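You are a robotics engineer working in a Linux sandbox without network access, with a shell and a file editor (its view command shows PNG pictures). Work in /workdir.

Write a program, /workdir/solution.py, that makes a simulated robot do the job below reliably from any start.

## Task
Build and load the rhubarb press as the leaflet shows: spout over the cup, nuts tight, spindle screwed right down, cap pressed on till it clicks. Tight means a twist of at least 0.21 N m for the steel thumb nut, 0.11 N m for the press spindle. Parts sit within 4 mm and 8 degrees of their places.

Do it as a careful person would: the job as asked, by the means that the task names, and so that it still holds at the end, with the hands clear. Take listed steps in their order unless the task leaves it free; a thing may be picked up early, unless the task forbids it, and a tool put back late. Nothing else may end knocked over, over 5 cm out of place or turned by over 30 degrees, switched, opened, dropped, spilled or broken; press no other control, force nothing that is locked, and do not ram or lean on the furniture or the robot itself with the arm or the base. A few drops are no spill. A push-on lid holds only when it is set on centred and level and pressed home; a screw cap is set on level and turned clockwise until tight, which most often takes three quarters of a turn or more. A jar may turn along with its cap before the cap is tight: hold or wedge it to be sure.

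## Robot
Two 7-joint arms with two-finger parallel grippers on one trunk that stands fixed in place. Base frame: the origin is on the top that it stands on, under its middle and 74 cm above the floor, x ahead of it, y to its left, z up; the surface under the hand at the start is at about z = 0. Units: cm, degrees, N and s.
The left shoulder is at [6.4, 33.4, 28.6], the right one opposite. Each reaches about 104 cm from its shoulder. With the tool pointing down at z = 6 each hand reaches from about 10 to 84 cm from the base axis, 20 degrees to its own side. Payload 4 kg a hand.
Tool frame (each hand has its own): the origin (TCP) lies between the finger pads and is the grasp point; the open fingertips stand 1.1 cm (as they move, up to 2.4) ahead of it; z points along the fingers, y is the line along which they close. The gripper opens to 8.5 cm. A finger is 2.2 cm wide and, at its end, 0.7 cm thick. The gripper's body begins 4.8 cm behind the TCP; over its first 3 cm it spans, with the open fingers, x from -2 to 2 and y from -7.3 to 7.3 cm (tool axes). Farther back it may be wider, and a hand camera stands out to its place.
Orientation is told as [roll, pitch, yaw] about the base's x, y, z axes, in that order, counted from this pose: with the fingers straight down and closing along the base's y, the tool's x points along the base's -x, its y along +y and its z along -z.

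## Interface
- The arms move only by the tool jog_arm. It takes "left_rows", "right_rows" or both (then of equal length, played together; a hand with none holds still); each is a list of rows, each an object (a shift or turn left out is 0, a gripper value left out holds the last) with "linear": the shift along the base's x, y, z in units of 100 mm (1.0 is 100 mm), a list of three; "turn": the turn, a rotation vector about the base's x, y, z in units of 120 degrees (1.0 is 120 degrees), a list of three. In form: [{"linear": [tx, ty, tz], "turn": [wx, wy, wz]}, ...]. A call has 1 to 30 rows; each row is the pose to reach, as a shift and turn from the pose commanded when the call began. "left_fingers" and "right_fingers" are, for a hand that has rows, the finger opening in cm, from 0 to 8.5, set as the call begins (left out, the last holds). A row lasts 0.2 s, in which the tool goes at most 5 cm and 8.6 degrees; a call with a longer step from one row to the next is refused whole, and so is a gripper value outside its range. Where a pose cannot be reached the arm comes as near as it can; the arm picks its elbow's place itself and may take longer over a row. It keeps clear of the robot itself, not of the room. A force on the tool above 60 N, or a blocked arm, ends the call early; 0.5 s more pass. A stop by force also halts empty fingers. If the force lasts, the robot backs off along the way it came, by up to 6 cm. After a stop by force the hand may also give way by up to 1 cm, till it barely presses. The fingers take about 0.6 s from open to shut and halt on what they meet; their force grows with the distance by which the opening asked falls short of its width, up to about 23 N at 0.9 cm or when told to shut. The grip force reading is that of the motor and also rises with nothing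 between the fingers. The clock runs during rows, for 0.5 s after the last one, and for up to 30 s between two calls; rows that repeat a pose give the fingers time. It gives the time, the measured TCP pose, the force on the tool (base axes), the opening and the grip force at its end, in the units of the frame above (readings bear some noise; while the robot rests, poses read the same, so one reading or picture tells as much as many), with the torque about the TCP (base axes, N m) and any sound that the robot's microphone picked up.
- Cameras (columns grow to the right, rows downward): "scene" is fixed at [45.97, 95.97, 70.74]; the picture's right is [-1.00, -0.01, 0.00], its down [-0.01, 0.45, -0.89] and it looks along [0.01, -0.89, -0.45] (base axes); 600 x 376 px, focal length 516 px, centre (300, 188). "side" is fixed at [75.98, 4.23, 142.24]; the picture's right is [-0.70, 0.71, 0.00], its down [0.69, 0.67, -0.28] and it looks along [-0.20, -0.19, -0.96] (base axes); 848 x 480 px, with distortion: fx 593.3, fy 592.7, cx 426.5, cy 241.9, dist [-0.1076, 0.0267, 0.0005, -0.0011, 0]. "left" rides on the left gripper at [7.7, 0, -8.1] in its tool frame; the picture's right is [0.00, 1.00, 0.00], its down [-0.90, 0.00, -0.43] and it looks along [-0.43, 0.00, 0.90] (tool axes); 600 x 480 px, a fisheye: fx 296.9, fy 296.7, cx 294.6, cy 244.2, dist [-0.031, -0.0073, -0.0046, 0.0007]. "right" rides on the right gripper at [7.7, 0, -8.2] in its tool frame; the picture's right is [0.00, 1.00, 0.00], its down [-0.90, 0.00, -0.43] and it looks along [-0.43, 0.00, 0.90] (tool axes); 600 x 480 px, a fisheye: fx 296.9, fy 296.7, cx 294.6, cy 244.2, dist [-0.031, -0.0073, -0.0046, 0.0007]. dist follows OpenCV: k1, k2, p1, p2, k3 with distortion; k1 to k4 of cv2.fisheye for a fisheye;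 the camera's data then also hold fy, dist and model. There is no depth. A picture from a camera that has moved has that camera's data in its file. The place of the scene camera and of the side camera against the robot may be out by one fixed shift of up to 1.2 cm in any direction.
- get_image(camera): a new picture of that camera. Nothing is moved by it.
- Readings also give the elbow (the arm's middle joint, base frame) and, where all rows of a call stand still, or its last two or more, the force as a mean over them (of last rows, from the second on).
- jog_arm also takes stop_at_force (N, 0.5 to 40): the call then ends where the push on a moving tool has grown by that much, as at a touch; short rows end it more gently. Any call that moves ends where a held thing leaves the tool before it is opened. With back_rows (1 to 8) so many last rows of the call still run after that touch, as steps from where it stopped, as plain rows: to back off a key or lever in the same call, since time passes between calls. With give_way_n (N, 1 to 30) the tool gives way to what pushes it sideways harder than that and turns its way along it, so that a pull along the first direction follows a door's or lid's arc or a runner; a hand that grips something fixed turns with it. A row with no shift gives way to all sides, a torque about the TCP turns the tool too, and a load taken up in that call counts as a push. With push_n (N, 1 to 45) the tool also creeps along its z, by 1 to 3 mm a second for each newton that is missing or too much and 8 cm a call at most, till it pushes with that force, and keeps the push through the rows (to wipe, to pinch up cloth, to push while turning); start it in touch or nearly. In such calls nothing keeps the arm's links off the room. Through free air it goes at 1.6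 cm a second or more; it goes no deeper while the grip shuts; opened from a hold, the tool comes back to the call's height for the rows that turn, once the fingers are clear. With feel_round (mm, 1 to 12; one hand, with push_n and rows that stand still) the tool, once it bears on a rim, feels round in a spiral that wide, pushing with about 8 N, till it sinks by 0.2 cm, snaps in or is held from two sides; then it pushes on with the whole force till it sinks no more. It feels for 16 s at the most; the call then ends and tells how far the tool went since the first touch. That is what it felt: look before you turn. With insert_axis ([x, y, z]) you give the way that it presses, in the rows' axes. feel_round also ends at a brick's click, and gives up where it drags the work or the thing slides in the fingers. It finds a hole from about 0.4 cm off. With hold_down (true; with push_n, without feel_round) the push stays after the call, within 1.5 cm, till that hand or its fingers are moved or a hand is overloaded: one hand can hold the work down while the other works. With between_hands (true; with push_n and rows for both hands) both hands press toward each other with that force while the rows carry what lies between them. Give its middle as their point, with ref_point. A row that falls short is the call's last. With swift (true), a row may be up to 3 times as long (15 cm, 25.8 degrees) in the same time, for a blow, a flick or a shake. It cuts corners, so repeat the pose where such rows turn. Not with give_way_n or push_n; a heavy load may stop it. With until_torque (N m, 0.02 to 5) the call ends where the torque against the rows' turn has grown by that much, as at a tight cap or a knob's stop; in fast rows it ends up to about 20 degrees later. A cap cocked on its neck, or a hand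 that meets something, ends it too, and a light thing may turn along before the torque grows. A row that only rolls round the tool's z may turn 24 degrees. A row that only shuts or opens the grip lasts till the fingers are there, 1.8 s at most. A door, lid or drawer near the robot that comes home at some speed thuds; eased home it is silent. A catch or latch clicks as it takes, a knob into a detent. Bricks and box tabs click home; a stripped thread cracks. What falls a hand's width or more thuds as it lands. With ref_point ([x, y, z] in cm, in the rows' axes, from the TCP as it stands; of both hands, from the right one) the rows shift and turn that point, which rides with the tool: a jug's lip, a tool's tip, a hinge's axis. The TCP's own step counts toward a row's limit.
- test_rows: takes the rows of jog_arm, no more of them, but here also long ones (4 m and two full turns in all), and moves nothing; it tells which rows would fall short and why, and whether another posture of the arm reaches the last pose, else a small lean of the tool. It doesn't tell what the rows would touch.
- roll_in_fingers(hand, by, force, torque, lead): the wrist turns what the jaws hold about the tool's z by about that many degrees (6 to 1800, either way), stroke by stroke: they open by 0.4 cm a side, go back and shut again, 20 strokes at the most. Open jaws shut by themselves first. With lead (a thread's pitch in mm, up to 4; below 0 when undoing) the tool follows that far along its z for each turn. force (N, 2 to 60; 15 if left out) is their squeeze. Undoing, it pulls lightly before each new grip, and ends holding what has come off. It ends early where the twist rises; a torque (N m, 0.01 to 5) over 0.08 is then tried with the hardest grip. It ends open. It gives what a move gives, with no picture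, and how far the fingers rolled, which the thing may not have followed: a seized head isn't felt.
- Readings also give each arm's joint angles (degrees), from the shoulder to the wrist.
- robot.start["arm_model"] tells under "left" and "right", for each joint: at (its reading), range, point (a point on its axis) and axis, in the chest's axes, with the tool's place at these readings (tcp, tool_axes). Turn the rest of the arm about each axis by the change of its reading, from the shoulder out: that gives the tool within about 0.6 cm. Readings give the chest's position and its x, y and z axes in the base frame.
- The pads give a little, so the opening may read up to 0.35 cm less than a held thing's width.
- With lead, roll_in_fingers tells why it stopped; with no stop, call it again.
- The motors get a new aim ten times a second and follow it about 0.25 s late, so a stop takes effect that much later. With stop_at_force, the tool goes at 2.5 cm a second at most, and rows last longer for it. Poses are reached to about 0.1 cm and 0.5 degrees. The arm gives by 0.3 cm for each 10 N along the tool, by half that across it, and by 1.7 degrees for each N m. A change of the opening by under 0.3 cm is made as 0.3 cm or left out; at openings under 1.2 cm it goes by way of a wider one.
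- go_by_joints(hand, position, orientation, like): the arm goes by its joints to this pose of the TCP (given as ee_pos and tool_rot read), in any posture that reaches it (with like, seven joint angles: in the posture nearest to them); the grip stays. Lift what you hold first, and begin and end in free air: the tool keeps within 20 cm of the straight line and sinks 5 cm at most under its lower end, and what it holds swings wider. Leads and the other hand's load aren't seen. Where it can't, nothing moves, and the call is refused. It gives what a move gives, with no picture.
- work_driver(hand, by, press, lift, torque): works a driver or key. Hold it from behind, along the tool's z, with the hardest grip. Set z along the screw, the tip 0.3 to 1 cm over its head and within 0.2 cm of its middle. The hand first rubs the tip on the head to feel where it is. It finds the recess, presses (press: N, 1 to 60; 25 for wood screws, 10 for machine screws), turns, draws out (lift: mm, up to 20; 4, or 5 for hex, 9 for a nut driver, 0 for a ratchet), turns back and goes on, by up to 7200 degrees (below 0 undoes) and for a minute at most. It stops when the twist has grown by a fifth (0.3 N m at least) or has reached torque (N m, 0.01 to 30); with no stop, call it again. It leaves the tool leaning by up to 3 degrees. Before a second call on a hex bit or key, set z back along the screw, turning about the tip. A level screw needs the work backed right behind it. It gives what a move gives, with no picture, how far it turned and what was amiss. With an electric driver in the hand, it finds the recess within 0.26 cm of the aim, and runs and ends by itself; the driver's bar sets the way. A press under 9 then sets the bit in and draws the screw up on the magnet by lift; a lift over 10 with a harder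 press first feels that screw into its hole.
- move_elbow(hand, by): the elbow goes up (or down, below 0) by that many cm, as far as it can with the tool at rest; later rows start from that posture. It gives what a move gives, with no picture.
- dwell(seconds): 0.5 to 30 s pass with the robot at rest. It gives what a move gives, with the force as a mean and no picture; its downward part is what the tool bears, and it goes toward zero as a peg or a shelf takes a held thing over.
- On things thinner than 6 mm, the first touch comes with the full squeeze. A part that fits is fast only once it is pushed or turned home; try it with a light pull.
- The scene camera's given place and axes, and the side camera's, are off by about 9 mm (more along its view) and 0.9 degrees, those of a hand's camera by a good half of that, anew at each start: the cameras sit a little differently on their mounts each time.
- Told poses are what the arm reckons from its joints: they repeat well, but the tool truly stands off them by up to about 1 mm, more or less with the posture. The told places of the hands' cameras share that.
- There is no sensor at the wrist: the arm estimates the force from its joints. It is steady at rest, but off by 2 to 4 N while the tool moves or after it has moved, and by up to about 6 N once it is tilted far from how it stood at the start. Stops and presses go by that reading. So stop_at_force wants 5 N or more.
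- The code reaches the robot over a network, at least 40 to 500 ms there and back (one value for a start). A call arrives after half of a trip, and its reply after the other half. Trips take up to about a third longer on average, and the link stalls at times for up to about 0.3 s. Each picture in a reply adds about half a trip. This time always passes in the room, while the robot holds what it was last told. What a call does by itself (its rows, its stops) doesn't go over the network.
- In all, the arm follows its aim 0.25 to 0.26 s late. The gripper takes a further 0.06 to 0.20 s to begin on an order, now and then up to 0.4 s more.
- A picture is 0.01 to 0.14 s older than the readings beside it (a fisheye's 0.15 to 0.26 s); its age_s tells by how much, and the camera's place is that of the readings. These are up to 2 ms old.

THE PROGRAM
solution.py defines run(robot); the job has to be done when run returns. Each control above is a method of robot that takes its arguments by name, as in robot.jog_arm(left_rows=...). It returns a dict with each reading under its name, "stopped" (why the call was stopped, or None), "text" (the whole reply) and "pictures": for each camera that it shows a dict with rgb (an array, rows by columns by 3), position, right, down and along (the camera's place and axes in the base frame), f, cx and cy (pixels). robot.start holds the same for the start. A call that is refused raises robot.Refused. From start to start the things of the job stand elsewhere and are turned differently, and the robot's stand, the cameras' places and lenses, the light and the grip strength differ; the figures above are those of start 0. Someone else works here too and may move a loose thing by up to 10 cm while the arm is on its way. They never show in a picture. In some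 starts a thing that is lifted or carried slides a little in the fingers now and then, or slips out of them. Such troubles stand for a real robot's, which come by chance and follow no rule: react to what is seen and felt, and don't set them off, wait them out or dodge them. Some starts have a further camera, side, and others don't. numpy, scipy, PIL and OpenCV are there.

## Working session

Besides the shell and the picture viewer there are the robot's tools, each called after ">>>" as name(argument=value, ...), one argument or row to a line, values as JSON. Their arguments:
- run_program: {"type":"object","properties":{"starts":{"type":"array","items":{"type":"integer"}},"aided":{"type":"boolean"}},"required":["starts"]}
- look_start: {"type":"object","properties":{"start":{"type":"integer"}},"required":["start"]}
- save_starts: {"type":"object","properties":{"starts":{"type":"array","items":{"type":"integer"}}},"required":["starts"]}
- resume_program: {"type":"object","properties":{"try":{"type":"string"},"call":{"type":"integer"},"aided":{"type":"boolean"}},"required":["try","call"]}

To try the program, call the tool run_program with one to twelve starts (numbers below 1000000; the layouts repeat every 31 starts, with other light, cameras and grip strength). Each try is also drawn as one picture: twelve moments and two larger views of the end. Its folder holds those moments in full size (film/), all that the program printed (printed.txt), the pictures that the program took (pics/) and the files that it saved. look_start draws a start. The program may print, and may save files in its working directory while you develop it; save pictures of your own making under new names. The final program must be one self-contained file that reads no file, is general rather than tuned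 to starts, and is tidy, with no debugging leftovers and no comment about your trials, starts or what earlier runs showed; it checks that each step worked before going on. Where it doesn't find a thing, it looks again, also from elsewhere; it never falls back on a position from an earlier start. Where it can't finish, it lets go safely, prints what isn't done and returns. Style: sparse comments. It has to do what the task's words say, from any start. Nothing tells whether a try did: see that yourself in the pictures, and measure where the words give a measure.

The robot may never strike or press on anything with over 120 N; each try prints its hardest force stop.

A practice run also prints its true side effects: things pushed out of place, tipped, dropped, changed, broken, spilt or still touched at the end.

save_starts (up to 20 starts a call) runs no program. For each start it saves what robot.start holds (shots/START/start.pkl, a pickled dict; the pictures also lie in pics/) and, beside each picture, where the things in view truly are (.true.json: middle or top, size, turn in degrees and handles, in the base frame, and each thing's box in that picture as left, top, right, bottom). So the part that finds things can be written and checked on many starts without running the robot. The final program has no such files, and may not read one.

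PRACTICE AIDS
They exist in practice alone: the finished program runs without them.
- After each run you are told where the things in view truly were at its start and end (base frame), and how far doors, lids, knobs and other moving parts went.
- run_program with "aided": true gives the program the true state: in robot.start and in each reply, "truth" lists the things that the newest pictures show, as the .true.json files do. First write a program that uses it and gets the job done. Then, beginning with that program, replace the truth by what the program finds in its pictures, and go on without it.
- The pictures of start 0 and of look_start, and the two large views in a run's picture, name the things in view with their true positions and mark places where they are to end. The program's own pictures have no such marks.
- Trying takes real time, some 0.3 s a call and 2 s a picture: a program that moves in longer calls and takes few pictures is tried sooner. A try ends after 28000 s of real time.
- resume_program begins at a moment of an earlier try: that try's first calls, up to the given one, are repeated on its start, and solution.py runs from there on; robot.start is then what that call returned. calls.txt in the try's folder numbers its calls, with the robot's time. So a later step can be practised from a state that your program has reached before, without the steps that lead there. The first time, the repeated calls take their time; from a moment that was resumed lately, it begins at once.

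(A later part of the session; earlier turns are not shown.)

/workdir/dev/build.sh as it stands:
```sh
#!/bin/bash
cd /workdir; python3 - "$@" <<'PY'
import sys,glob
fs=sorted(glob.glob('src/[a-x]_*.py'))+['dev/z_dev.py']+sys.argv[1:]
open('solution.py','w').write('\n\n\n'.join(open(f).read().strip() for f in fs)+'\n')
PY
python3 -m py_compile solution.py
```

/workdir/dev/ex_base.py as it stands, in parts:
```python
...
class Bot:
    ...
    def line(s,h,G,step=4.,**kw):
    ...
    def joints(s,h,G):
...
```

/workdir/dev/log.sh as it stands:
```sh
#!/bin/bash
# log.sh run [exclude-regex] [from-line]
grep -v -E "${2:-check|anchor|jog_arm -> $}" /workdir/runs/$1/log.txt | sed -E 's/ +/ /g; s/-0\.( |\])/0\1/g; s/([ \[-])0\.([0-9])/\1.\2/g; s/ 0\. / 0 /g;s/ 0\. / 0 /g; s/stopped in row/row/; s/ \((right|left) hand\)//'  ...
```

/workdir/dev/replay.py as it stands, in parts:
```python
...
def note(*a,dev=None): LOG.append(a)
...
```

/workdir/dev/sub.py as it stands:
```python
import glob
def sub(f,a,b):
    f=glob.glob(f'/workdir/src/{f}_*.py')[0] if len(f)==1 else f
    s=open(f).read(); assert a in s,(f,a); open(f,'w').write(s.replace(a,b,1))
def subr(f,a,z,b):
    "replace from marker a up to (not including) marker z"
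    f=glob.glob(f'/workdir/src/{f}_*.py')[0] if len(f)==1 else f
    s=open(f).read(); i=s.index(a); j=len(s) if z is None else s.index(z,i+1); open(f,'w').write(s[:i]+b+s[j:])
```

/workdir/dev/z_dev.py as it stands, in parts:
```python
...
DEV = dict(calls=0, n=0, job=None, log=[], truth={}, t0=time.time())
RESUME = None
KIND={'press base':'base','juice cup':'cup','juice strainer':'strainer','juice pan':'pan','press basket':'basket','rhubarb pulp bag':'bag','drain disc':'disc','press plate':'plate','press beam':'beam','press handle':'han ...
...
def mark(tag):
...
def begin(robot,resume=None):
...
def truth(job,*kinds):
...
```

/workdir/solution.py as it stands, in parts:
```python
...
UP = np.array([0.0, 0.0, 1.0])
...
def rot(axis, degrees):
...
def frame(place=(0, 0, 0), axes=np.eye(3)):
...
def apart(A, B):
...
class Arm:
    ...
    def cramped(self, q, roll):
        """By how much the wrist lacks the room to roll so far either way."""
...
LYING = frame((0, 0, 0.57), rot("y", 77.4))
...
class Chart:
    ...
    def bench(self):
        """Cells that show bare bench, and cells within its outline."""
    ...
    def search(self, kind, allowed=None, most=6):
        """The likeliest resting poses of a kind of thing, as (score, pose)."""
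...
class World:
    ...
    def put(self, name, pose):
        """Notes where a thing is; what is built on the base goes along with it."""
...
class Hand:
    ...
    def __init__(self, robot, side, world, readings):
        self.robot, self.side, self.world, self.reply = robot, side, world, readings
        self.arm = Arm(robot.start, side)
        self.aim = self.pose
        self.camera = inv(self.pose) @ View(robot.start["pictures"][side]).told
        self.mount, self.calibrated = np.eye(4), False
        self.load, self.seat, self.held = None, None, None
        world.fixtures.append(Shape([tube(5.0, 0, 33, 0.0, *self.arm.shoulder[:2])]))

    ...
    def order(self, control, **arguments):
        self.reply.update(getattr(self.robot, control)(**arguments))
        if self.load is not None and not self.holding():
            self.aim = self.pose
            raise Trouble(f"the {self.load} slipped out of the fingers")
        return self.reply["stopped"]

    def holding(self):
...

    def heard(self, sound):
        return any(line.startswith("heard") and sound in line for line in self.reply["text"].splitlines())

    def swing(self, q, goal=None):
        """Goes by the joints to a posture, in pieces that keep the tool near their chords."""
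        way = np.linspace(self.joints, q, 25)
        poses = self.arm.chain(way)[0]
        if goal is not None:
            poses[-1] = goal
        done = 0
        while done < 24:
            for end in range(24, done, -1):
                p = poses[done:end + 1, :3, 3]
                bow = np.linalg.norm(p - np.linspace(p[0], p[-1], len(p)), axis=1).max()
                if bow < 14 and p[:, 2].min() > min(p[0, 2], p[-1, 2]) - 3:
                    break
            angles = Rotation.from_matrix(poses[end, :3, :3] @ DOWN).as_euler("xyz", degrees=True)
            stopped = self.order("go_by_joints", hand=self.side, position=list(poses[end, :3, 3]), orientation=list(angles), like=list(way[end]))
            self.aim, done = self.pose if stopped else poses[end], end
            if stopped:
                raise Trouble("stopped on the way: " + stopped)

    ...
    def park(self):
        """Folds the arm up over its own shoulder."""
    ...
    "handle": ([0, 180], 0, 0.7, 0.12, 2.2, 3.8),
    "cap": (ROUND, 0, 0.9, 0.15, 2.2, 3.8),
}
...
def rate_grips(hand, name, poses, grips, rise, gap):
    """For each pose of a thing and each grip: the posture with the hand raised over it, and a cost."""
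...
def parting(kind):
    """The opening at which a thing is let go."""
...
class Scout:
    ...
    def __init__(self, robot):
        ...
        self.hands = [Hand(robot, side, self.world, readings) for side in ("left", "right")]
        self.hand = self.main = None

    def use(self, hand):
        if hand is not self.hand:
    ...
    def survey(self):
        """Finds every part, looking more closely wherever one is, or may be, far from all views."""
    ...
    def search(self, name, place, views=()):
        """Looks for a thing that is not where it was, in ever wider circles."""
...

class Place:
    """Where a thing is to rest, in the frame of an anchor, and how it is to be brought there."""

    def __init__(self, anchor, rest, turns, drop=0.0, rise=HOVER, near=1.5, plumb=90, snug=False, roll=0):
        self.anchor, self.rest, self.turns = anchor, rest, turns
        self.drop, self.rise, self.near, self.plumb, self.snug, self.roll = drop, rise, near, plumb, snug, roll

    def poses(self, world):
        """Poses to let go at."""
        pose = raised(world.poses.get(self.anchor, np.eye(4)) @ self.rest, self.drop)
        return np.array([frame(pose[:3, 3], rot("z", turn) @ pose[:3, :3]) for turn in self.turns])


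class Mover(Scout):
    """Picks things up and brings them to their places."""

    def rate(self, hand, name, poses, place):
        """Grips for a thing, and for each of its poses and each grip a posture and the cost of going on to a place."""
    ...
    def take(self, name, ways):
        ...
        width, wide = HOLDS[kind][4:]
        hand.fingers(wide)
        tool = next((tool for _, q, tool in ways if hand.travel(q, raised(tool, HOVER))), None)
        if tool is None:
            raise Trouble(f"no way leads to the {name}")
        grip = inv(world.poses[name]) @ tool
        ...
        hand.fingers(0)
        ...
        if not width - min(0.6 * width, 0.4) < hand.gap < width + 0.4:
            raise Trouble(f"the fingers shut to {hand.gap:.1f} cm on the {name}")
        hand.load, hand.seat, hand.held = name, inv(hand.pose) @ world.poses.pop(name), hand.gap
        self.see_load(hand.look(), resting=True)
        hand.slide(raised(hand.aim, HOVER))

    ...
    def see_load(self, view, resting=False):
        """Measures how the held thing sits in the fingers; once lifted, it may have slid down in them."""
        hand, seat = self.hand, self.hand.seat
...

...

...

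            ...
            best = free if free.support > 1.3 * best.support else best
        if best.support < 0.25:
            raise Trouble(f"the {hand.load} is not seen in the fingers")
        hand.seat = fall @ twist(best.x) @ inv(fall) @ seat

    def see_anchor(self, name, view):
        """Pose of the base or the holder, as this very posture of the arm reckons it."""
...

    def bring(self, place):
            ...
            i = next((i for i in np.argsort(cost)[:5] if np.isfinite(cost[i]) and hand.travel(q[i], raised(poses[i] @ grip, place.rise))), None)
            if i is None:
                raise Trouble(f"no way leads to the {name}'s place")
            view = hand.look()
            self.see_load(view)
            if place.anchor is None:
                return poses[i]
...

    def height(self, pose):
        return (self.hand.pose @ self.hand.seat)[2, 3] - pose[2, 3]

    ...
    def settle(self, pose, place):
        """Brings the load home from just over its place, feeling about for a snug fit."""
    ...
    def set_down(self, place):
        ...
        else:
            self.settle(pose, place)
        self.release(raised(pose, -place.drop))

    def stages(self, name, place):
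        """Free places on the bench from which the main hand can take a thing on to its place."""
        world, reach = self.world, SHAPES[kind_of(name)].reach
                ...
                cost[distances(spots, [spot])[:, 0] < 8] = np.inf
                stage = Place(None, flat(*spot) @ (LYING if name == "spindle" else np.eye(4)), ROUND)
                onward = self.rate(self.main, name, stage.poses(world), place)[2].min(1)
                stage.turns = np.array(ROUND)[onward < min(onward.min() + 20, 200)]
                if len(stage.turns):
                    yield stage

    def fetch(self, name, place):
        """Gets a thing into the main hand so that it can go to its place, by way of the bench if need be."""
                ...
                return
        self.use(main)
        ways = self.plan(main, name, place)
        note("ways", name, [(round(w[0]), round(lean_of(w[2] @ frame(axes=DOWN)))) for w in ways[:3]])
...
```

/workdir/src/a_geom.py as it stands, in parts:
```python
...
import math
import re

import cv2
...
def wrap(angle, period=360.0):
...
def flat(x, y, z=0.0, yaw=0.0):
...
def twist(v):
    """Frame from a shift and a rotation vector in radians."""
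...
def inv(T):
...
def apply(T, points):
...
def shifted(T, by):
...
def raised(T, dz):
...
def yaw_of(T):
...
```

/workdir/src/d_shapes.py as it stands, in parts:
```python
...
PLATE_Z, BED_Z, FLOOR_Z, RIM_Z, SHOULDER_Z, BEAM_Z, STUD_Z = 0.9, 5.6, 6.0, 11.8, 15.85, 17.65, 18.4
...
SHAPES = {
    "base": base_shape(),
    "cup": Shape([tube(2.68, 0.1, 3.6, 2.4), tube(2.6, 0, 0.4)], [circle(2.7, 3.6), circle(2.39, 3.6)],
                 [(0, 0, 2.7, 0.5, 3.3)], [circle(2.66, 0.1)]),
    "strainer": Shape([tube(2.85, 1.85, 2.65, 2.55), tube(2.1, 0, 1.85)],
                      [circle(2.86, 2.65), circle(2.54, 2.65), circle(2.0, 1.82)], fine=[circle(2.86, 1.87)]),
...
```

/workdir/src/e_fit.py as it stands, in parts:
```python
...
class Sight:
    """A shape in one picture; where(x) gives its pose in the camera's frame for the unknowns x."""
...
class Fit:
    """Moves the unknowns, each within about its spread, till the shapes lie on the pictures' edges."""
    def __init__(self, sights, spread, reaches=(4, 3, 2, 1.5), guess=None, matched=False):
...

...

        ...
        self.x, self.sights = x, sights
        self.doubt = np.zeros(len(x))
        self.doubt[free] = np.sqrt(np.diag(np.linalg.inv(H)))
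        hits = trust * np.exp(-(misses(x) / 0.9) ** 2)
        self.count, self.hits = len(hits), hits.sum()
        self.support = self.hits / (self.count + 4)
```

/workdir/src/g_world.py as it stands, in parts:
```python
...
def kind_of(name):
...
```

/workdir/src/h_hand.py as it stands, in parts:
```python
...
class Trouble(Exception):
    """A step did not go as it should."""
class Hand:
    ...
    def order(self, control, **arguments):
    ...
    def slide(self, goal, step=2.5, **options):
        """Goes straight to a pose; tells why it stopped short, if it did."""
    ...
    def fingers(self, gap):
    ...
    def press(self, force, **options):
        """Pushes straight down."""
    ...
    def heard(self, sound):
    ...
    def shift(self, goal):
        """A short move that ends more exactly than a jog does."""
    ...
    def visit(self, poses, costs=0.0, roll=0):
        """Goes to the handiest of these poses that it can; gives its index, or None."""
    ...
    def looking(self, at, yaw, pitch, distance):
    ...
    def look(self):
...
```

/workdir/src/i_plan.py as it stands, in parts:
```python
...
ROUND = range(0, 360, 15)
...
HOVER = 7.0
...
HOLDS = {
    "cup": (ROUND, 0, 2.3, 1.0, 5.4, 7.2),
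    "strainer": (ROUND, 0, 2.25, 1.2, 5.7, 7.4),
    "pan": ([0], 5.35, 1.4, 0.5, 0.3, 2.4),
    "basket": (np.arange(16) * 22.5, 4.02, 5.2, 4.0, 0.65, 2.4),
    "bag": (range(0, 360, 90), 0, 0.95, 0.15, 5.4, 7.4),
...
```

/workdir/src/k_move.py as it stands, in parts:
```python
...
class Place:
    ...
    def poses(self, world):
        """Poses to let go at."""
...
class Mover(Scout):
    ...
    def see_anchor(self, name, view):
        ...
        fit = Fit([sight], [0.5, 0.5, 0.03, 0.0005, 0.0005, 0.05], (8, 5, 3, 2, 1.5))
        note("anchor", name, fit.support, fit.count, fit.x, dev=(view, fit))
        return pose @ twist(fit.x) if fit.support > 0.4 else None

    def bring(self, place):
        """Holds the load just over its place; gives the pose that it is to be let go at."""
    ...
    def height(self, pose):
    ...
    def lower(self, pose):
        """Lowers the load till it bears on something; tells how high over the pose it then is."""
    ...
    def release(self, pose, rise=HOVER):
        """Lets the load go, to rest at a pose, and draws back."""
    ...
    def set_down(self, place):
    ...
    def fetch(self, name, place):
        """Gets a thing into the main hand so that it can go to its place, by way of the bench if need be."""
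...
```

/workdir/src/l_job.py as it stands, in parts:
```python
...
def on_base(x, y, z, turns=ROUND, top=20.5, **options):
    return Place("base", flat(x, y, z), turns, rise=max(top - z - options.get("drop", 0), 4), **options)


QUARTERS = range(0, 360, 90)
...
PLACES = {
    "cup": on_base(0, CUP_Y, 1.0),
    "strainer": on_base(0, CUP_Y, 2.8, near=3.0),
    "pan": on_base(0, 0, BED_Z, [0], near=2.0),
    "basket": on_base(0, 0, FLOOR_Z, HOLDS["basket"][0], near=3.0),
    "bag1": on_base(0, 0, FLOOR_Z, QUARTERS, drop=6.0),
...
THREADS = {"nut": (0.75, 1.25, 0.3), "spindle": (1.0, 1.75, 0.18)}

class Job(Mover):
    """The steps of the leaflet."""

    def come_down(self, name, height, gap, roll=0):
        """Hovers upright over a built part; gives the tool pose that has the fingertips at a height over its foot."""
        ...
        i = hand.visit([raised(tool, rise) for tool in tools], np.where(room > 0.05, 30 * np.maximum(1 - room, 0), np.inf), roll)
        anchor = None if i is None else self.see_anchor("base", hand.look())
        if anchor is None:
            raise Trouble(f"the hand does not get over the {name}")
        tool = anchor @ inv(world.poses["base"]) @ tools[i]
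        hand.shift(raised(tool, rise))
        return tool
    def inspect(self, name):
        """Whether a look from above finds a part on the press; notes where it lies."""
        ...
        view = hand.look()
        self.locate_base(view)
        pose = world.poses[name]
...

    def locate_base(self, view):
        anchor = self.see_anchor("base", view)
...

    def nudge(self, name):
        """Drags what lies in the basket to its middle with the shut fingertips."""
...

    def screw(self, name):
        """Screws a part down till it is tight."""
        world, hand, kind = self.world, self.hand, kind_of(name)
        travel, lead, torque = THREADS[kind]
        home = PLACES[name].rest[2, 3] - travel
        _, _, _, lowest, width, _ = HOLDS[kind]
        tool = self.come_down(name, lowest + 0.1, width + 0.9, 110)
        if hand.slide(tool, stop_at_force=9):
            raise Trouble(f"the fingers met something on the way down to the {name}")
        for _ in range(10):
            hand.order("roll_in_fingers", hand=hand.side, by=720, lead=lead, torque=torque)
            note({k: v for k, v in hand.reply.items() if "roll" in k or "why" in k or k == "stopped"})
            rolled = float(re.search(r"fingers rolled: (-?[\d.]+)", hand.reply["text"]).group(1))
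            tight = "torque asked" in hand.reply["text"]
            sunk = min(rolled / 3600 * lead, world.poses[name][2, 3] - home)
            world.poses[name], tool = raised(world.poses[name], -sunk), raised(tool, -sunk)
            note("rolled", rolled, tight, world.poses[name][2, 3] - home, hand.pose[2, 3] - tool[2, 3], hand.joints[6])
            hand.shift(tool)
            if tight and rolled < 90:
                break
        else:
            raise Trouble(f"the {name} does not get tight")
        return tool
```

```bash
cd /workdir; python3 - <<'E'
import sys; sys.path.insert(0,'dev')
from sub import *
sub('a','import re\n','')
sub('e','''        self.doubt = np.zeros(len(x))
        self.doubt[free] = np.sqrt(np.diag(np.linalg.inv(H)))
''','')
sub('e','''        self.count, self.hits = len(hits), hits.sum()
        self.support = self.hits / (self.count + 4)''','''        self.support = hits.sum() / (len(hits) + 4)''')
sub('k','fit.support, fit.count, fit.x','fit.support, fit.x')
subr('l','    def screw(self, name):',None,'''    def screw(self, name):
        """Screws a part down till it is tight, and a second try turns it no farther."""
        world, hand, kind = self.world, self.hand, kind_of(name)
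        travel, lead, torque = THREADS[kind]
        home = PLACES[name].rest[2, 3] - travel
        _, _, _, lowest, width, _ = HOLDS[kind]
        tool = self.come_down(name, lowest + 0.1, width + 0.9, 110)
        if hand.slide(tool, stop_at_force=9):
            raise Trouble(f"the fingers met something on the way down to the {name}")
        for _ in range(10):
            stopped = hand.order("roll_in_fingers", hand=hand.side, by=720, lead=lead, torque=torque) or ""
            rolled = hand.reply["fingers rolled"]
            sunk = min(rolled / 3600 * lead, world.poses[name][2, 3] - home)
            world.poses[name], tool = raised(world.poses[name], -sunk), raised(tool, -sunk)
            note("rolled", rolled, stopped, world.poses[name][2, 3] - home, hand.pose[2, 3] - tool[2, 3], hand.joints[6])
            hand.shift(tool)
            if "torque asked" in stopped and rolled < 45:
                break
        else:
            raise Trouble(f"the {name} does not get tight")
        hand.slide(raised(tool, HOVER))
        if self.measure(name)[2, 3] > home + 0.25:
            raise Trouble(f"the {name} is not right down")

    def measure(self, name):
        """The pose of a part on top of the press, from close views that slant in from three sides."""
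        world, hand, views, yaws = self.world, self.hand, [], []
        pose, shape = world.poses[name], SHAPES["square" if name == "spindle" else kind_of(name)]
        hand.fingers(8.5)
        for _ in range(3):
            ways = [(yaw, pitch, far) for yaw in ROUND for pitch in (-10, 0) for far in (15, 18) if all(abs(wrap(yaw - y)) >= 60 for y in yaws)]
            i = hand.visit([hand.looking(apply(pose, shape.middle), *way) for way in ways], np.array([pitch + 4 * far for _, pitch, far in ways]))
            if i is not None:
                yaws.append(ways[i][0])
                views.append(hand.look())
        if len(views) < 2:
            raise Trouble(f"no close views of the {name} are to be had")
        fits = []
        for dz, turn in itertools.product((0, 0.4, 0.8), range(0, 90, 15) if name == "spindle" else [0]):
            start = pose @ flat(0, 0, dz, turn)
            sights = [Sight(view, shape, lambda x, view=view, i=i, start=start: inv(view.pose) @ shifted(start @ twist(x), x[6 + 3 * i:9 + 3 * i]),
                            functools.partial(world.hidden, skip=[name])) for i, view in enumerate(views)]
            fit = Fit(sights, [0.2, 0.2, 0.5, 0, 0, 0.15 * (name in ("spindle", "handle"))] + [0.04] * 3 * len(views), (6, 4, 3, 2, 1.5))
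            fits.append((fit.support, start @ twist(fit.x), fit))
        support, seen, fit = max(fits, key=lambda f: f[0])
        note("measure", name, support, (inv(world.poses["base"]) @ seen)[:3, 3], yaw_of(inv(world.poses["base"]) @ seen), dev=(views[0], fit))
        if support < 0.3:
            raise Trouble(f"the {name} is not seen in its place")
        world.poses[name] = seen
        return seen
''')
E
cat > dev/ex1.py <<'E'
@guarded
def run(robot):
    job=begin(robot,('025_start14',347)); W=job.world; hand=job.hand
    for n in ('nut1','nut2','spindle'): job.measure(n)
    PLACES['handle'].rest=flat(0,0,BEAM_Z+1.4,yaw_of(inv(W.poses['base'])@W.poses['spindle']))
    mark('measured')
    job.fetch('handle',PLACES['handle']); mark('held'); job.set_down(PLACES['handle']); W.built.append('handle'); job.measure('handle')
    truth(job,'handle','spindle'); mark('handle')
    job.fetch('cap',PLACES['cap']); pose=job.bring(PLACES['cap']); mark('cap over'); job.lower(pose); truth(job,'cap')
    for f in (8,14,20,26,32):
        hand.press(f); note(f,job.height(pose),hand.force); truth(job,'cap')
        if hand.heard('click'): break
    job.release(pose); truth(job,'cap','handle'); job.measure('cap')
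E
dev/build.sh dev/ex1.py
```

```text
(no output)
```

>>> resume_program(
  try="025_start14",
  call=347,
  aided=true,
)

```text
start 14: the program ran to its end; ended at 1460 s after 117 calls; force stops 0; side effects: none; picture: runs/028_start14/film.png
truly, at the start (base frame, cm): press base middle [41.0, 46.3, 9.2], turned -48.0 degrees; juice cup middle [16.4, 40.0, 1.8], turned 34.0 degrees; juice strainer middle [25.7, 54.6, 1.3], turned -90.0 degrees; juice pan middle [49.0, 65.4, 1.1], turned -143.0 degrees; press basket middle [55.7, 79.2, 2.9], turned -94.0 degrees; rhubarb pulp bag middle [81.1, 58.8, 0.9], turned 171.0 degrees; drain disc middle [66.6, 73.4, 0.5], turned 156.0 degrees; rhubarb pulp bag middle [58.0, 52.1, 0.9], turned 111.0 degrees; press plate middle [69.9, 49.7, 1.4], turned -48.0 degrees; press beam middle [24.8, 8.8, 0.9], turned -60.0 degrees; press handle middle [23.0, 22.6, 0.7], turned -42.0 degrees; steel thumb nut middle [31.5, 26.6, 0.8], turned 85.0 degrees; steel thumb nut middle [47.3, 28.6, 0.8], turned -33.0 degrees; press spindle middle [25.8, 38.6, 4.2], turned -136.0 degrees; spindle cap middle [22.5, 34.1, 0.9], turned -80.0 degrees; rhubarb press leaflet middle [62.7, 16.0, 13.3], turned -148.0 degrees
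truly, at the end (base frame, cm): press base middle [41.0, 46.3, 9.2], turned -48.0 degrees; juice cup middle [36.5, 42.5, 2.8], turned -76.0 degrees; juice strainer middle [36.6, 42.4, 4.1], turned -94.0 degrees; juice pan middle [42.7, 47.8, 6.7], turned -48.0 degrees; press basket middle [43.6, 48.5, 8.9], turned -138.0 degrees; press plate middle [43.7, 48.7, 11.9], turned -36.0 degrees; press beam middle [43.6, 48.6, 16.7], turned -48.0 degrees; press handle middle [43.6, 48.7, 19.7], turned -62.0 degrees; steel thumb nut middle [38.1, 54.8, 18.4], turned 117.0 degrees; steel thumb nut middle [49.2, 42.4, 18.4], turned 14.0 degrees; press spindle middle [43.6, 48.6, 17.4], turned -152.0 degrees; spindle cap middle [43.6, 48.6, 21.2], turned -86.0 degrees; spindle holder middle [25.8, 38.6, 2.3], turned -136.0 degrees; rhubarb press leaflet middle [62.7, 16.0, 13.3], turned -148.0 degrees
```

```bash
cd /workdir; dev/log.sh 028_start14 xxx
```

```text
[354|p3]#1 measure nut1 .67 [ 8.3 .08 17.67] 119.91
[361|p6]#2 measure nut2 .69 [-8.31 -.04 17.66] 105.07
[368|p9]#3 measure spindle .63 [-.04 -.01 13.57] 166.28
[368|p9] MARK measured 14 s
[368|p9] ways handle []
[368|p9] stage left [28.67 3.65] 14.78
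[372|p10] check handle .82 [.06 .05]
[372|p10] check cap .66 [ .06 -.03]
[375|p10] gripped handle 2.20 [ 1.7 -.9 2.1]
[376|p11]#4 seat handle .58 [ .01 -.12 .01 .01 -.02 .3 ]
[379|p12]#5 load handle .68 -.05 .70 False
[381|p12] jog_arm -> row 8: force
[381|p12] lowered .06 [-1.2 .9 2.1]
[386|p13] check handle .69 [-.06 -.02]
[389|p13] gripped handle 2.20 [.5 .7 1.9]
[390|p14]#6 seat handle .64 [ 0 -.06 -.01 0 -.02 -.02]
[391|p14] MARK held 31 s
[395|p15]#7 load handle .69 -.10 .79 False
[395|p15]#8 anchor base .84 [-.03 0 0 0 0 .02]
[398|p16]#9 load handle .71 -.02 .74 False
[398|p16]#10 anchor base .83 [-.01 .01 0 0 0 .05]
[401|p16] jog_arm -> row 9: force
[401|p16] lowered .09 [-.2 .3 1.9]
[410|p19]#11 measure handle .70 [ .01 .02 19.07] 166.15
[411|p20] TRUTH handle[-.07 -.02 19.7 ] y-13 t0 spindle[ 0 -.09 17.4 ] y-103 t0
[411|p20] MARK handle 47 s
[411|p20] ways cap []
[411|p20] stage left [43.67 30.65] 42.00
[415|p21] check cap .64 [-.05 -.02]
[415|p21] check holder .88 [.09 .08]
[418|p21] gripped cap 2.16 [-3.7 1.9 5.9]
[419|p22]#12 seat cap .43 [ .08 -.02 .01 0 .01 0 ]
[422|p23]#13 load cap .31 -.04 .41 [ .13 .02 -.06 -.03 -.79 -.06]
[424|p23] jog_arm -> row 10: force
[424|p23] lowered .08 [-2.5 1.1 1.7]
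[429|p24] check cap .71 [-.04 .09]
[432|p24] gripped cap 2.16 [ .7 -1.2 3.6]
[433|p25]#14 seat cap .56 [-.05 -.07 0 0 -.01 0 ]
[437|p26]#15 load cap .46 -.01 .47 False
[437|p26]#16 anchor base .87 [-.02 .02 0 0 0 .01]
[440|p27]#17 load cap .46 -.05 .49 False
[440|p27]#18 anchor base .84 [-.02 -.01 0 0 0 .1 ]
[441|p27] MARK cap over 69 s
[443|p27] jog_arm -> row 8: force
[443|p27] lowered .17 [.8 2. 2.4]
[444|p28] TRUTH cap[ .02 -.11 21.3 ] y-34 t0
[445|p28] jog_arm -> 
[445|p28] 8 .15 [-.7 1.2 9.3]
[446|p29] TRUTH cap[ .09 -.03 21.3 ] y-34 t0
[447|p29] jog_arm -> heard: snap
[447|p29] 14 .03 [-2.4 .1 14.1]
[448|p30] TRUTH cap[ .02 -.11 21.2 ] y-35 t0
[449|p30] jog_arm -> 
[449|p30] 20 .02 [-4.1 -.9 19.3]
[450|p31] TRUTH cap[ .02 -.11 21.2 ] y-35 t0
[451|p31] jog_arm -> 
[451|p31] 26 -.12 [-5.8 -1.3 25.2]
[452|p32] TRUTH cap[ .02 -.11 21.2 ] y-37 t0
[453|p32] jog_arm -> 
[453|p32] 32 -.14 [-7.1 -1.6 31.3]
[454|p33] TRUTH cap[ .02 -.11 21.2 ] y-37 t0
[457|p34] TRUTH handle[-.05 -.04 19.7 ] y-13 t0 cap[ .02 -.11 21.2 ] y-37 t0
[464|p37]#19 measure cap .76 [-.01 -.01 20.36] 45.10
```

View /workdir/runs/028_start14/film.png

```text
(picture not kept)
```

```bash
cd /workdir; ls runs/028_start14 | head -40; cat runs/028_start14/printed.txt; ls runs/028_start14/film; du -sh runs; df -h . | tail -1; ls pics
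```

```text
calls.txt
film
film.png
fit001.jpg
fit002.jpg
fit003.jpg
fit004.jpg
fit005.jpg
fit006.jpg
fit007.jpg
fit008.jpg
fit009.jpg
fit010.jpg
fit011.jpg
fit012.jpg
fit013.jpg
fit014.jpg
fit015.jpg
fit016.jpg
fit017.jpg
fit018.jpg
fit019.jpg
log.txt
pics
printed.txt
solution.py
start.pkl
state368.pkl
state391.pkl
state411.pkl
state441.pkl
views.pkl
00_1241s.png
01_1241s.png
02_1310s.png
03_1310s.png
04_1310s.png
05_1381s.png
06_1381s.png
07_1455s.png
08_1455s.png
09_1455s.png
10_1460s.png
11_1460s.png
1.6G	runs
/dev/vda        252G  3.1G   79G   4% /
m1.png
m2.png
```

```bash
cd /workdir; python3 - <<'E'
import sys; sys.path.insert(0,'dev')
from sub import *
sub('i','"cap": (ROUND, 0, 0.9, 0.15, 2.2, 3.8)','"cap": (ROUND, 0, 0.9, 0.25, 2.2, 3.8)')
# sounds
sub('h','''        self.load, self.seat, self.held = None, None, None
''','''        self.load, self.seat, self.held, self.fumbles = None, None, None, 0
        self.sounds = ""
''')
sub('h','''        if self.load is not None and not self.holding():
            self.aim''','''        self.sounds += "".join(line for line in self.reply["text"].splitlines() if line.startswith("heard"))
        if self.load is not None and not self.holding():
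            self.aim''')
subr('h','    def heard(self, sound):','    def swing(','')
# take
sub('k','''            raise Trouble(f"the fingers shut to {hand.gap:.1f} cm on the {name}")
        hand.load, hand.seat, hand.held = name, inv(hand.pose) @ world.poses.pop(name), hand.gap
''','''            hand.fingers(wide)
            raise Trouble(f"the fingers got no proper hold of the {name}")
        hand.load, hand.seat, hand.held, hand.fumbles = name, inv(hand.pose) @ world.poses.pop(name), hand.gap, 0
''')
sub('k','''        """Measures how the held thing sits in the fingers; once lifted, it may have slid down in them."""''','''        """Whether the held thing is seen, and so how it sits in the fingers; once lifted, it may have slid down in them."""''')
sub('k','''        if best.support < 0.25:
            raise Trouble(f"the {hand.load} is not seen in the fingers")
        hand.seat = fall @ twist(best.x) @ inv(fall) @ seat
''','''        if best.support > 0.25:
            hand.seat = fall @ twist(best.x) @ inv(fall) @ seat
        return best.support > 0.25
''')
subr('k','    def see_anchor(','    def height(','''    def see_base(self, view):
        """Pose of the base as this very posture of the arm reckons it, or None."""
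        world, hand = self.world, self.hand
        pose = world.poses["base"]
        load = [] if hand.load is None else [(SHAPES[kind_of(hand.load)], view.tool @ hand.seat)]
        sight = Sight(view, SHAPES["base"], lambda x: inv(view.pose) @ pose @ twist(x), functools.partial(world.hidden, skip=["base"], also=load))
        fit = Fit([sight], [0.5, 0.5, 0.03, 0.0005, 0.0005, 0.05], (8, 5, 3, 2, 1.5))
        note("anchor", fit.support, fit.x, dev=(view, fit))
        if fit.support < 0.4:
            self.astray["base"] = pose
            raise Trouble("the base is not where it was")
        seen = pose @ twist(fit.x)
        world.put("base", flat(*seen[:2, 3], 0, yaw_of(seen)))
        return seen

    def bring(self, place):
        """Holds the load just over its place; gives the pose that it is to be let go at."""
        world, hand, name = self.world, self.hand, self.hand.load
        poses, grip = place.poses(world), inv(hand.seat)
        q, cost = (v[:, 0] for v in rate_grips(hand, name, poses, grip[None], place.rise, parting(kind_of(name))))
        cost += 0.08 * np.abs(q - hand.joints).max(1) + hand.arm.cramped(q, place.roll)
        i = next((i for i in np.argsort(cost)[:5] if np.isfinite(cost[i]) and hand.travel(q[i], raised(poses[i] @ grip, place.rise))), None)
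        if i is None:
            raise Trouble(f"no way leads to the {name}'s place")
        if not place.on_base:
            self.see_load(hand.look())
            return poses[i]
        relative = inv(world.poses["base"]) @ poses[i]

        def sighted():
            view = hand.look()
            if not self.see_load(view):
                raise Trouble(f"the {name} is not seen in the fingers")
            return self.see_base(view) @ relative

        over = raised(sighted() @ inv(hand.seat), place.near)
        hand.shift(raised(over, hand.aim[2, 3] - over[2, 3]))
        if over[2, 3] < hand.aim[2, 3] - 4 and hand.slide(raised(over, 3)) or hand.slide(over, stop_at_force=10):
            raise Trouble(f"the {name} met something on its way down")
        pose = sighted()
        hand.shift(raised(pose @ inv(hand.seat), place.near))
        return pose

''')
sub('k','"""Pose of the base as this very posture of the arm reckons it, or None."""','"""Pose of the base as this very posture of the arm reckons it."""')
subr('k','class Place:','class Mover(','''class Place:
    """Where a thing is to rest, on the base or on the bench, and how it is to be brought there.

    It is carried in at rise and aimed from near, let go from drop, and gripped with a pitch of
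    plumb at the most; the wrist is to have room to roll."""

    def __init__(self, rest, turns, on_base=True, drop=0.0, rise=HOVER, near=1.5, plumb=90, snug=False, roll=0):
        self.rest, self.turns, self.on_base = rest, turns, on_base
        self.drop, self.rise, self.near, self.plumb, self.snug, self.roll = drop, rise, near, plumb, snug, roll

    def poses(self, world):
        """Poses to let go at."""
        pose = raised(world.poses["base"] @ self.rest if self.on_base else self.rest, self.drop)
        return np.array([frame(pose[:3, 3], rot("z", turn) @ pose[:3, :3]) for turn in self.turns])


''')
sub('k','Place(None, flat(*spot) @ (LYING if name == "spindle" else np.eye(4)), ROUND)','Place(flat(*spot) @ (LYING if name == "spindle" else np.eye(4)), ROUND, on_base=False)')
sub('k','''        else:
            self.settle(pose, place)
''','''        elif place.on_base:
            self.settle(pose, place)
        else:
            self.lower(pose)
''')
sub('j','''        self.hand = self.main = None
''','''        self.hand = self.main = None
        self.astray = {}
''')
sub('l','return Place("base", flat(x, y, z), turns,','return Place(flat(x, y, z), turns,')
sub('l','''        anchor = None if i is None else self.see_anchor("base", hand.look())
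        if anchor is None:
            raise Trouble(f"the hand does not get over the {name}")
        tool = anchor @ inv(world.poses["base"]) @ tools[i]
''','''        if i is None:
            raise Trouble(f"the hand does not get over the {name}")
        relative = inv(world.poses["base"]) @ tools[i]
        tool = self.see_base(hand.look()) @ relative
''')
sub('l','self.locate_base(view)','self.see_base(view)')
subr('l','    def locate_base(','    def nudge(','''    def place_of(self, name):
        place = copy.copy(PLACES[name])
        if name == "handle":
            place.turns = yaw_of(inv(self.world.poses["base"]) @ self.world.poses["spindle"]) + np.array(QUARTERS)
        return place

    def misfit(self, name):
        """The shift and the turn that would put a part right."""
        pose, goals = self.world.poses[name], self.place_of(name).poses(self.world)
        turn = min((wrap(yaw_of(goal) - yaw_of(pose)) for goal in goals), key=abs)
        return (goals[0] - pose)[:3, 3] * [1, 1, 0], turn if len(goals) <= 4 else 0.0

    def fits(self, name):
        shift, turn = self.misfit(name)
        return np.linalg.norm(shift) < 0.27 and abs(turn) < 5

''')
s=open('src/l_job.py').read()
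s=s.rstrip()+'''

    def press_cap(self, place):
        """Sets the held cap on the pin and pushes till it clicks."""
        hand = self.hand
        pose = self.bring(place)
        hand.sounds = ""
        self.settle(pose, place)
        for force in (16, 22, 32):
            hand.press(force)
            if "snap" in hand.sounds or "click" in hand.sounds:
                return self.release(pose, 5)
        raise Trouble("the cap does not click")

    def put_on(self, name):
        hand, place = self.hand, self.place_of(name)
        if hand.load is None or hand is not self.main or hand.fumbles >= 2:
            self.fetch(name, place)
        {"nut": self.start_nut, "cap": self.press_cap}.get(kind_of(name), self.set_down)(place)
        self.world.built.append(name)

    def finish(self, name):
        """Does what is left to do for a part that is on the press, and checks it."""
        world, kind = self.world, kind_of(name)
        if kind in THREADS:
            return self.screw(name)
        if kind in ("handle", "cap"):
            if self.measure(name)[2, 3] > PLACES[name].rest[2, 3] + 0.3 or not self.fits(name):
                world.built.remove(name)
                raise Trouble(f"the {name} does not sit right")
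            return
        for nudges_left in range(3, -1, -1):
            if not self.inspect(name):
                world.built.remove(name)
                self.astray[name] = world.poses.pop(name)
                raise Trouble(f"the {name} is not on the press")
            if self.fits(name):
                return
            if not PLACES[name].drop:
                world.built.remove(name)
                raise Trouble(f"the {name} does not sit right")
            if nudges_left:
                self.nudge(name)
        print(f"the {name} lies a little off the basket's middle")

    def recover(self):
        """Gets the hand clear after some trouble, and looks for whatever has gone astray."""
        world, hand = self.world, self.hand
        if hand.holding():
            hand.fumbles += 1
        elif hand.load is not None:
            self.astray[hand.load], hand.load = hand.pose @ hand.seat, None
        if hand.aim[2, 3] < 27:
            hand.slide(raised(hand.aim, 4), 0.5, stop_at_force=12)
        for name, pose in sorted(self.astray.items(), key=lambda item: item[0] != "base"):
            if name != "base" and apart(pose, self.place_of(name).poses(world)[0]) < 5:
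                world.poses[name] = raised(self.place_of(name).poses(world)[0], -PLACES[name].drop)
                if self.inspect(name):
                    world.built.append(name)
                else:
                    del world.poses[name]
            if name not in world.built:
                self.search(name, pose[:3, 3])
            del self.astray[name]

    def fit(self, name):
        """One step of the leaflet, tried anew where it goes wrong."""
        for attempt in range(TRIES):
            try:
                if attempt:
                    self.recover()
                if name not in self.world.built:
                    self.put_on(name)
                return self.finish(name)
            except (Trouble, self.robot.Refused) as trouble:
                print(f"{name}: {trouble}")
                note("TROUBLE", name, trouble)
        raise Trouble(f"the {name} could not be fitted")

    def withdraw(self):
        """Puts down whatever is still held and takes the hand away."""
        hand = self.hand
        if hand.holding():
            self.put_aside()
        hand.load = None
        hand.park()


def run(robot):
    job, left = Job(robot), list(PLACES)
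    try:
        job.survey()
        while left:
            job.fit(left[0])
            left.pop(0)
    except (Trouble, robot.Refused) as trouble:
        print(trouble)
    try:
        job.withdraw()
    except (Trouble, robot.Refused) as trouble:
        print(trouble)
    print("not done: " + ", ".join(left) if left else "the press is built and loaded")
'''
open('src/l_job.py','w').write(s)
sub('l','''

class Job(Mover):''','''
TRIES = 10


class Job(Mover):''')
subr('k','    def fetch(self','        self.use(main)\n        ways','''    def put_aside(self, onward=None):
        """Sets the load down on a free place of the bench."""
        hand, name = self.hand, self.hand.load
        for stage in self.stages(name, onward):
            if np.isfinite(rate_grips(hand, name, stage.poses(self.world), inv(hand.seat)[None], HOVER, parting(kind_of(name)))[1]).any():
                return self.set_down(stage)
        raise Trouble(f"there is no room to put the {name} down")

    def fetch(self, name, place):
        """Gets a thing into the main hand so that it can go to its place, by way of the bench if need be."""
        world, main = self.world, self.main
        if self.hand.load is not None:
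            self.put_aside(place)
''')
sub('k','''    def stages(self, name, place):
        """Free places on the bench from which the main hand can take a thing on to its place."""''','''    def stages(self, name, place=None):
        """Free places on the bench, from which the main hand can take a thing on to a place if one is given."""''')
sub('k','''                onward = self.rate(self.main, name, stage.poses(world), place)[2].min(1)
                stage.turns = np.array(ROUND)[onward < min(onward.min() + 20, 200)]
''','''                if place is not None:
                    onward = self.rate(self.main, name, stage.poses(world), place)[2].min(1)
                    stage.turns = np.array(ROUND)[onward < min(onward.min() + 20, 200)]
''')
E
cat > dev/full.py <<'E'
@guarded
def run(robot):
    job=begin(robot,RESUME); left=[n for n in PLACES if n not in job.world.built or n==REDO]
    try:
        if not RESUME: job.survey(); mark('survey')
        while left:
            job.fit(left[0]); mark(left.pop(0))
    except (Trouble, robot.Refused) as t: print(t); note('GAVE UP',t)
    job.withdraw()
    print("not done: " + ", ".join(left) if left else "the press is built and loaded")
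E
sed -i 's/^RESUME = None/RESUME = REDO = None/' dev/z_dev.py
cat > dev/go.sh <<'E'
#!/bin/bash
# go.sh [run call [redo]]
cd /workdir; if [ -n "$1" ]; then echo "RESUME=('$1',$2); REDO='$3'" > /tmp/res.py; else echo > /tmp/res.py; fi
dev/build.sh dev/full.py /tmp/res.py
E
chmod +x dev/go.sh; dev/go.sh; python3 -m pyflakes solution.py 2>&1 | head
```

```text
python3.13: No module named pyflakes
```

>>> run_program(
  starts=[0,4,3,24],
  aided=true,
)

```text
start 0: the program ran to its end; ended at 138 s after 41 calls; force stops 0; side effects: none; picture: runs/029_start0/film.png
truly, at the start (base frame, cm): press base middle [46.7, -28.9, 9.2], turned 135.0 degrees; juice cup middle [55.0, -15.1, 1.8], turned 80.0 degrees; juice strainer middle [38.6, 0.1, 1.3], turned 140.0 degrees; juice pan middle [68.7, -35.0, 1.1], turned -137.0 degrees; press basket middle [81.2, -41.6, 2.9], turned 146.0 degrees; rhubarb pulp bag middle [61.4, -44.9, 0.9], turned 146.0 degrees; drain disc middle [63.4, -65.4, 0.5], turned 34.0 degrees; rhubarb pulp bag middle [34.0, -38.9, 0.9], turned 35.0 degrees; press plate middle [51.6, -50.0, 1.4], turned -123.0 degrees; press beam middle [19.4, 2.7, 0.9], turned 26.0 degrees; press handle middle [20.8, -26.4, 0.7], turned -55.0 degrees; steel thumb nut middle [31.0, -16.7, 0.8], turned -29.0 degrees; steel thumb nut middle [29.1, -23.1, 0.8], turned -8.0 degrees; press spindle middle [40.4, -12.4, 1.4], turned 99.0 degrees; spindle cap middle [34.7, 5.6, 0.9], turned 128.0 degrees; rhubarb press leaflet middle [28.1, -53.8, 13.3], turned 135.0 degrees
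truly, at the end (base frame, cm): press base middle [46.7, -28.9, 9.2], turned 135.0 degrees; juice cup middle [55.0, -15.1, 1.8], turned 80.0 degrees; juice strainer middle [38.6, 0.1, 1.3], turned 140.0 degrees; juice pan middle [68.7, -35.0, 1.1], turned -137.0 degrees; press basket middle [81.2, -41.6, 2.9], turned 146.0 degrees; rhubarb pulp bag middle [61.4, -44.9, 0.9], turned 146.0 degrees; drain disc middle [63.4, -65.4, 0.5], turned 34.0 degrees; rhubarb pulp bag middle [34.0, -38.9, 0.9], turned 35.0 degrees; press plate middle [51.6, -50.0, 1.4], turned -123.0 degrees; press beam middle [19.4, 2.7, 0.9], turned 26.0 degrees; press handle middle [20.8, -26.4, 0.7], turned -55.0 degrees; steel thumb nut middle [31.0, -16.7, 0.8], turned -29.0 degrees; steel thumb nut middle [29.1, -23.1, 0.8], turned -8.0 degrees; press spindle middle [40.4, -12.4, 1.4], turned 99.0 degrees; spindle cap middle [34.7, 5.6, 0.9], turned 128.0 degrees
stopped on the way: stopped (right hand): the arm was blocked (forearm on something outside); the commanded pose is now the measured one
not done: cup, strainer, pan, basket, bag1, disc, bag2, plate, beam, nut1, nut2, spindle, handle, cap

start 4: the program ran to its end; ended at 258 s after 125 calls; force stops 0; side effects: none; picture: runs/029_start4/film.png
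truly, at the start (base frame, cm): press base middle [42.8, 47.0, 9.2], turned -135.0 degrees; juice cup middle [21.1, 39.4, 1.8], turned 98.0 degrees; juice strainer middle [26.6, 55.2, 1.3], turned -120.0 degrees; juice pan middle [54.8, 62.8, 1.1], turned -61.0 degrees; press basket middle [59.3, 84.1, 2.9], turned -35.0 degrees; rhubarb pulp bag middle [61.4, 44.1, 0.9], turned -10.0 degrees; drain disc middle [72.4, 53.5, 0.5], turned 57.0 degrees; rhubarb pulp bag middle [43.1, 71.4, 0.9], turned 109.0 degrees; press plate middle [70.6, 73.2, 1.4], turned 155.0 degrees; press beam middle [17.0, 12.7, 0.9], turned -91.0 degrees; press handle middle [38.2, 19.0, 0.7], turned 33.0 degrees; steel thumb nut middle [30.7, 36.4, 0.8], turned -103.0 degrees; steel thumb nut middle [34.5, 31.9, 0.8], turned -45.0 degrees; press spindle middle [28.1, 30.2, 1.5], turned 75.0 degrees; spindle cap middle [14.8, 29.9, 0.9], turned 29.0 degrees; spindle holder middle [29.2, 25.2, 2.3], turned -115.0 degrees
truly, at the end (base frame, cm): press base middle [42.8, 47.0, 9.2], turned -135.0 degrees; juice cup middle [38.5, 51.3, 2.8], turned 139.0 degrees; juice strainer middle [38.5, 51.3, 4.1], turned 126.0 degrees; juice pan middle [44.4, 45.4, 6.7], turned -136.0 degrees; press basket middle [45.2, 44.5, 8.9], turned -112.0 degrees; rhubarb pulp bag middle [61.4, 44.1, 0.9], turned -10.0 degrees; drain disc middle [72.4, 53.5, 0.5], turned 57.0 degrees; rhubarb pulp bag middle [43.1, 71.4, 0.9], turned 109.0 degrees; press plate middle [70.6, 73.2, 1.4], turned 155.0 degrees; press beam middle [17.0, 12.7, 0.9], turned -91.0 degrees; press handle middle [38.2, 19.0, 0.7], turned 33.0 degrees; steel thumb nut middle [30.7, 36.4, 0.8], turned -103.0 degrees; steel thumb nut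 middle [34.5, 31.9, 0.8], turned -45.0 degrees; press spindle middle [28.1, 30.2, 1.5], turned 75.0 degrees; spindle cap middle [14.8, 29.9, 0.9], turned 29.0 degrees; rhubarb press leaflet middle [75.3, 30.0, 13.3], turned -132.0 degrees
EXC KeyError('bag1') plan:1352 < fetch:1545 < put_on:1743 < fit:1798 < run:1911 < run:1894

start 3: the program ran to its end; ended at 322 s after 160 calls; force stops 0; side effects: none; picture: runs/029_start3/film.png
truly, at the start (base frame, cm): press base middle [61.1, -28.7, 9.2], turned 135.0 degrees; juice cup middle [64.6, -9.8, 1.8], turned 62.0 degrees; juice strainer middle [51.5, 4.7, 1.3], turned 12.0 degrees; juice pan middle [83.9, -38.5, 1.1], turned 133.0 degrees; press basket middle [98.7, -43.8, 2.9], turned -151.0 degrees; rhubarb pulp bag middle [51.5, -41.6, 0.9], turned 37.0 degrees; drain disc middle [69.9, -58.4, 0.5], turned -180.0 degrees; rhubarb pulp bag middle [76.9, -22.4, 0.9], turned -172.0 degrees; press plate middle [59.8, -48.8, 1.4], turned 43.0 degrees; press beam middle [18.6, -5.1, 0.9], turned -55.0 degrees; press handle middle [36.9, -14.7, 0.7], turned -51.0 degrees; steel thumb nut middle [54.9, -12.1, 0.8], turned 82.0 degrees; steel thumb nut middle [41.6, -27.6, 0.8], turned 149.0 degrees; press spindle middle [41.9, -8.4, 4.2], turned 165.0 degrees; spindle cap middle [45.2, 1.0, 0.9], turned 79.0 degrees; rhubarb press leaflet middle [33.4, -50.4, 13.3], turned 143.0 degrees
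truly, at the end (base frame, cm): press base middle [61.1, -28.7, 9.2], turned 135.0 degrees; juice cup middle [65.3, -24.4, 2.8], turned 62.0 degrees; juice strainer middle [65.4, -24.5, 4.1], turned -62.0 degrees; juice pan middle [59.6, -30.3, 6.7], turned 135.0 degrees; press basket middle [58.7, -31.3, 8.9], turned -130.0 degrees; rhubarb pulp bag middle [58.6, -31.1, 6.9], turned 45.0 degrees; drain disc middle [58.5, -31.2, 8.3], turned -150.0 degrees; rhubarb pulp bag middle [76.9, -22.4, 0.9], turned -172.0 degrees; press plate middle [59.8, -48.8, 1.4], turned 43.0 degrees; press beam middle [18.6, -5.1, 0.9], turned -55.0 degrees; press handle middle [36.9, -14.7, 0.7], turned -51.0 degrees; steel thumb nut middle [54.9, -12.1, 0.8], turned 82.0 degrees; steel thumb nut middle [41.6, -27.6, 0.8], turned 149.0 degrees; press spindle middle [41.9, -8.4, 4.2], turned 165.0 degrees; spindle cap middle [45.2, 1.0, 0.9], turned 79.0 degrees; spindle holder middle [41.9, -8.4, 2.3], turned 165.0 degrees
EXC KeyError('bag2') plan:1352 < fetch:1545 < put_on:1743 < fit:1798 < run:1911 < run:1894

start 24: the program ran to its end; ended at 357 s after 169 calls; force stops 0; side effects: none; picture: runs/029_start24/film.png
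truly, at the start (base frame, cm): press base middle [22.5, -42.2, 9.2], turned -178.0 degrees; juice cup middle [35.9, -27.0, 1.8], turned -27.0 degrees; juice strainer middle [36.3, -13.4, 1.3], turned -41.0 degrees; juice pan middle [33.0, -62.9, 1.1], turned 91.0 degrees; press basket middle [39.5, -76.4, 2.9], turned -79.0 degrees; rhubarb pulp bag middle [6.7, -51.6, 0.9], turned 156.0 degrees; drain disc middle [23.5, -75.6, 0.5], turned -23.0 degrees; rhubarb pulp bag middle [38.6, -45.9, 0.9], turned -138.0 degrees; press plate middle [10.7, -60.8, 1.4], turned -82.0 degrees; press beam middle [17.1, 3.0, 0.9], turned -110.0 degrees; press handle middle [7.7, -13.6, 0.7], turned 91.0 degrees; steel thumb nut middle [24.6, -24.1, 0.8], turned -121.0 degrees; steel thumb nut middle [17.5, -19.4, 0.8], turned -117.0 degrees; press spindle middle [26.7, -16.2, 4.2], turned 95.0 degrees; spindle cap middle [24.9, 1.5, 0.9], turned -172.0 degrees; tart middle [59.8, 3.5, 1.9], turned 0.0 degrees
truly, at the end (base frame, cm): press base middle [22.5, -42.2, 9.2], turned -178.0 degrees; juice cup middle [22.3, -36.3, 2.8], turned -69.0 degrees; juice strainer middle [22.4, -36.3, 4.1], turned -144.0 degrees; juice pan middle [22.5, -44.4, 6.7], turned -179.0 degrees; press basket middle [22.6, -45.7, 8.9], turned 69.0 degrees; rhubarb pulp bag middle [6.7, -51.6, 0.9], turned 156.0 degrees; drain disc middle [22.6, -45.7, 8.3], turned -16.0 degrees; rhubarb pulp bag middle [22.7, -45.7, 6.9], turned -178.0 degrees; press plate middle [10.7, -60.8, 1.4], turned -82.0 degrees; press beam middle [17.1, 3.0, 0.9], turned -110.0 degrees; press handle middle [7.7, -13.6, 0.7], turned 91.0 degrees; steel thumb nut middle [24.6, -24.1, 0.8], turned -121.0 degrees; steel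 thumb nut middle [17.5, -19.4, 0.8], turned -117.0 degrees; press spindle middle [26.7, -16.2, 4.2], turned 95.0 degrees; spindle cap middle [24.9, 1.5, 0.9], turned -172.0 degrees; rhubarb press leaflet middle [-12.3, -32.9, 13.3], turned 84.0 degrees
EXC KeyError('bag2') plan:1352 < fetch:1545 < put_on:1743 < fit:1798 < run:1911 < run:1894
```

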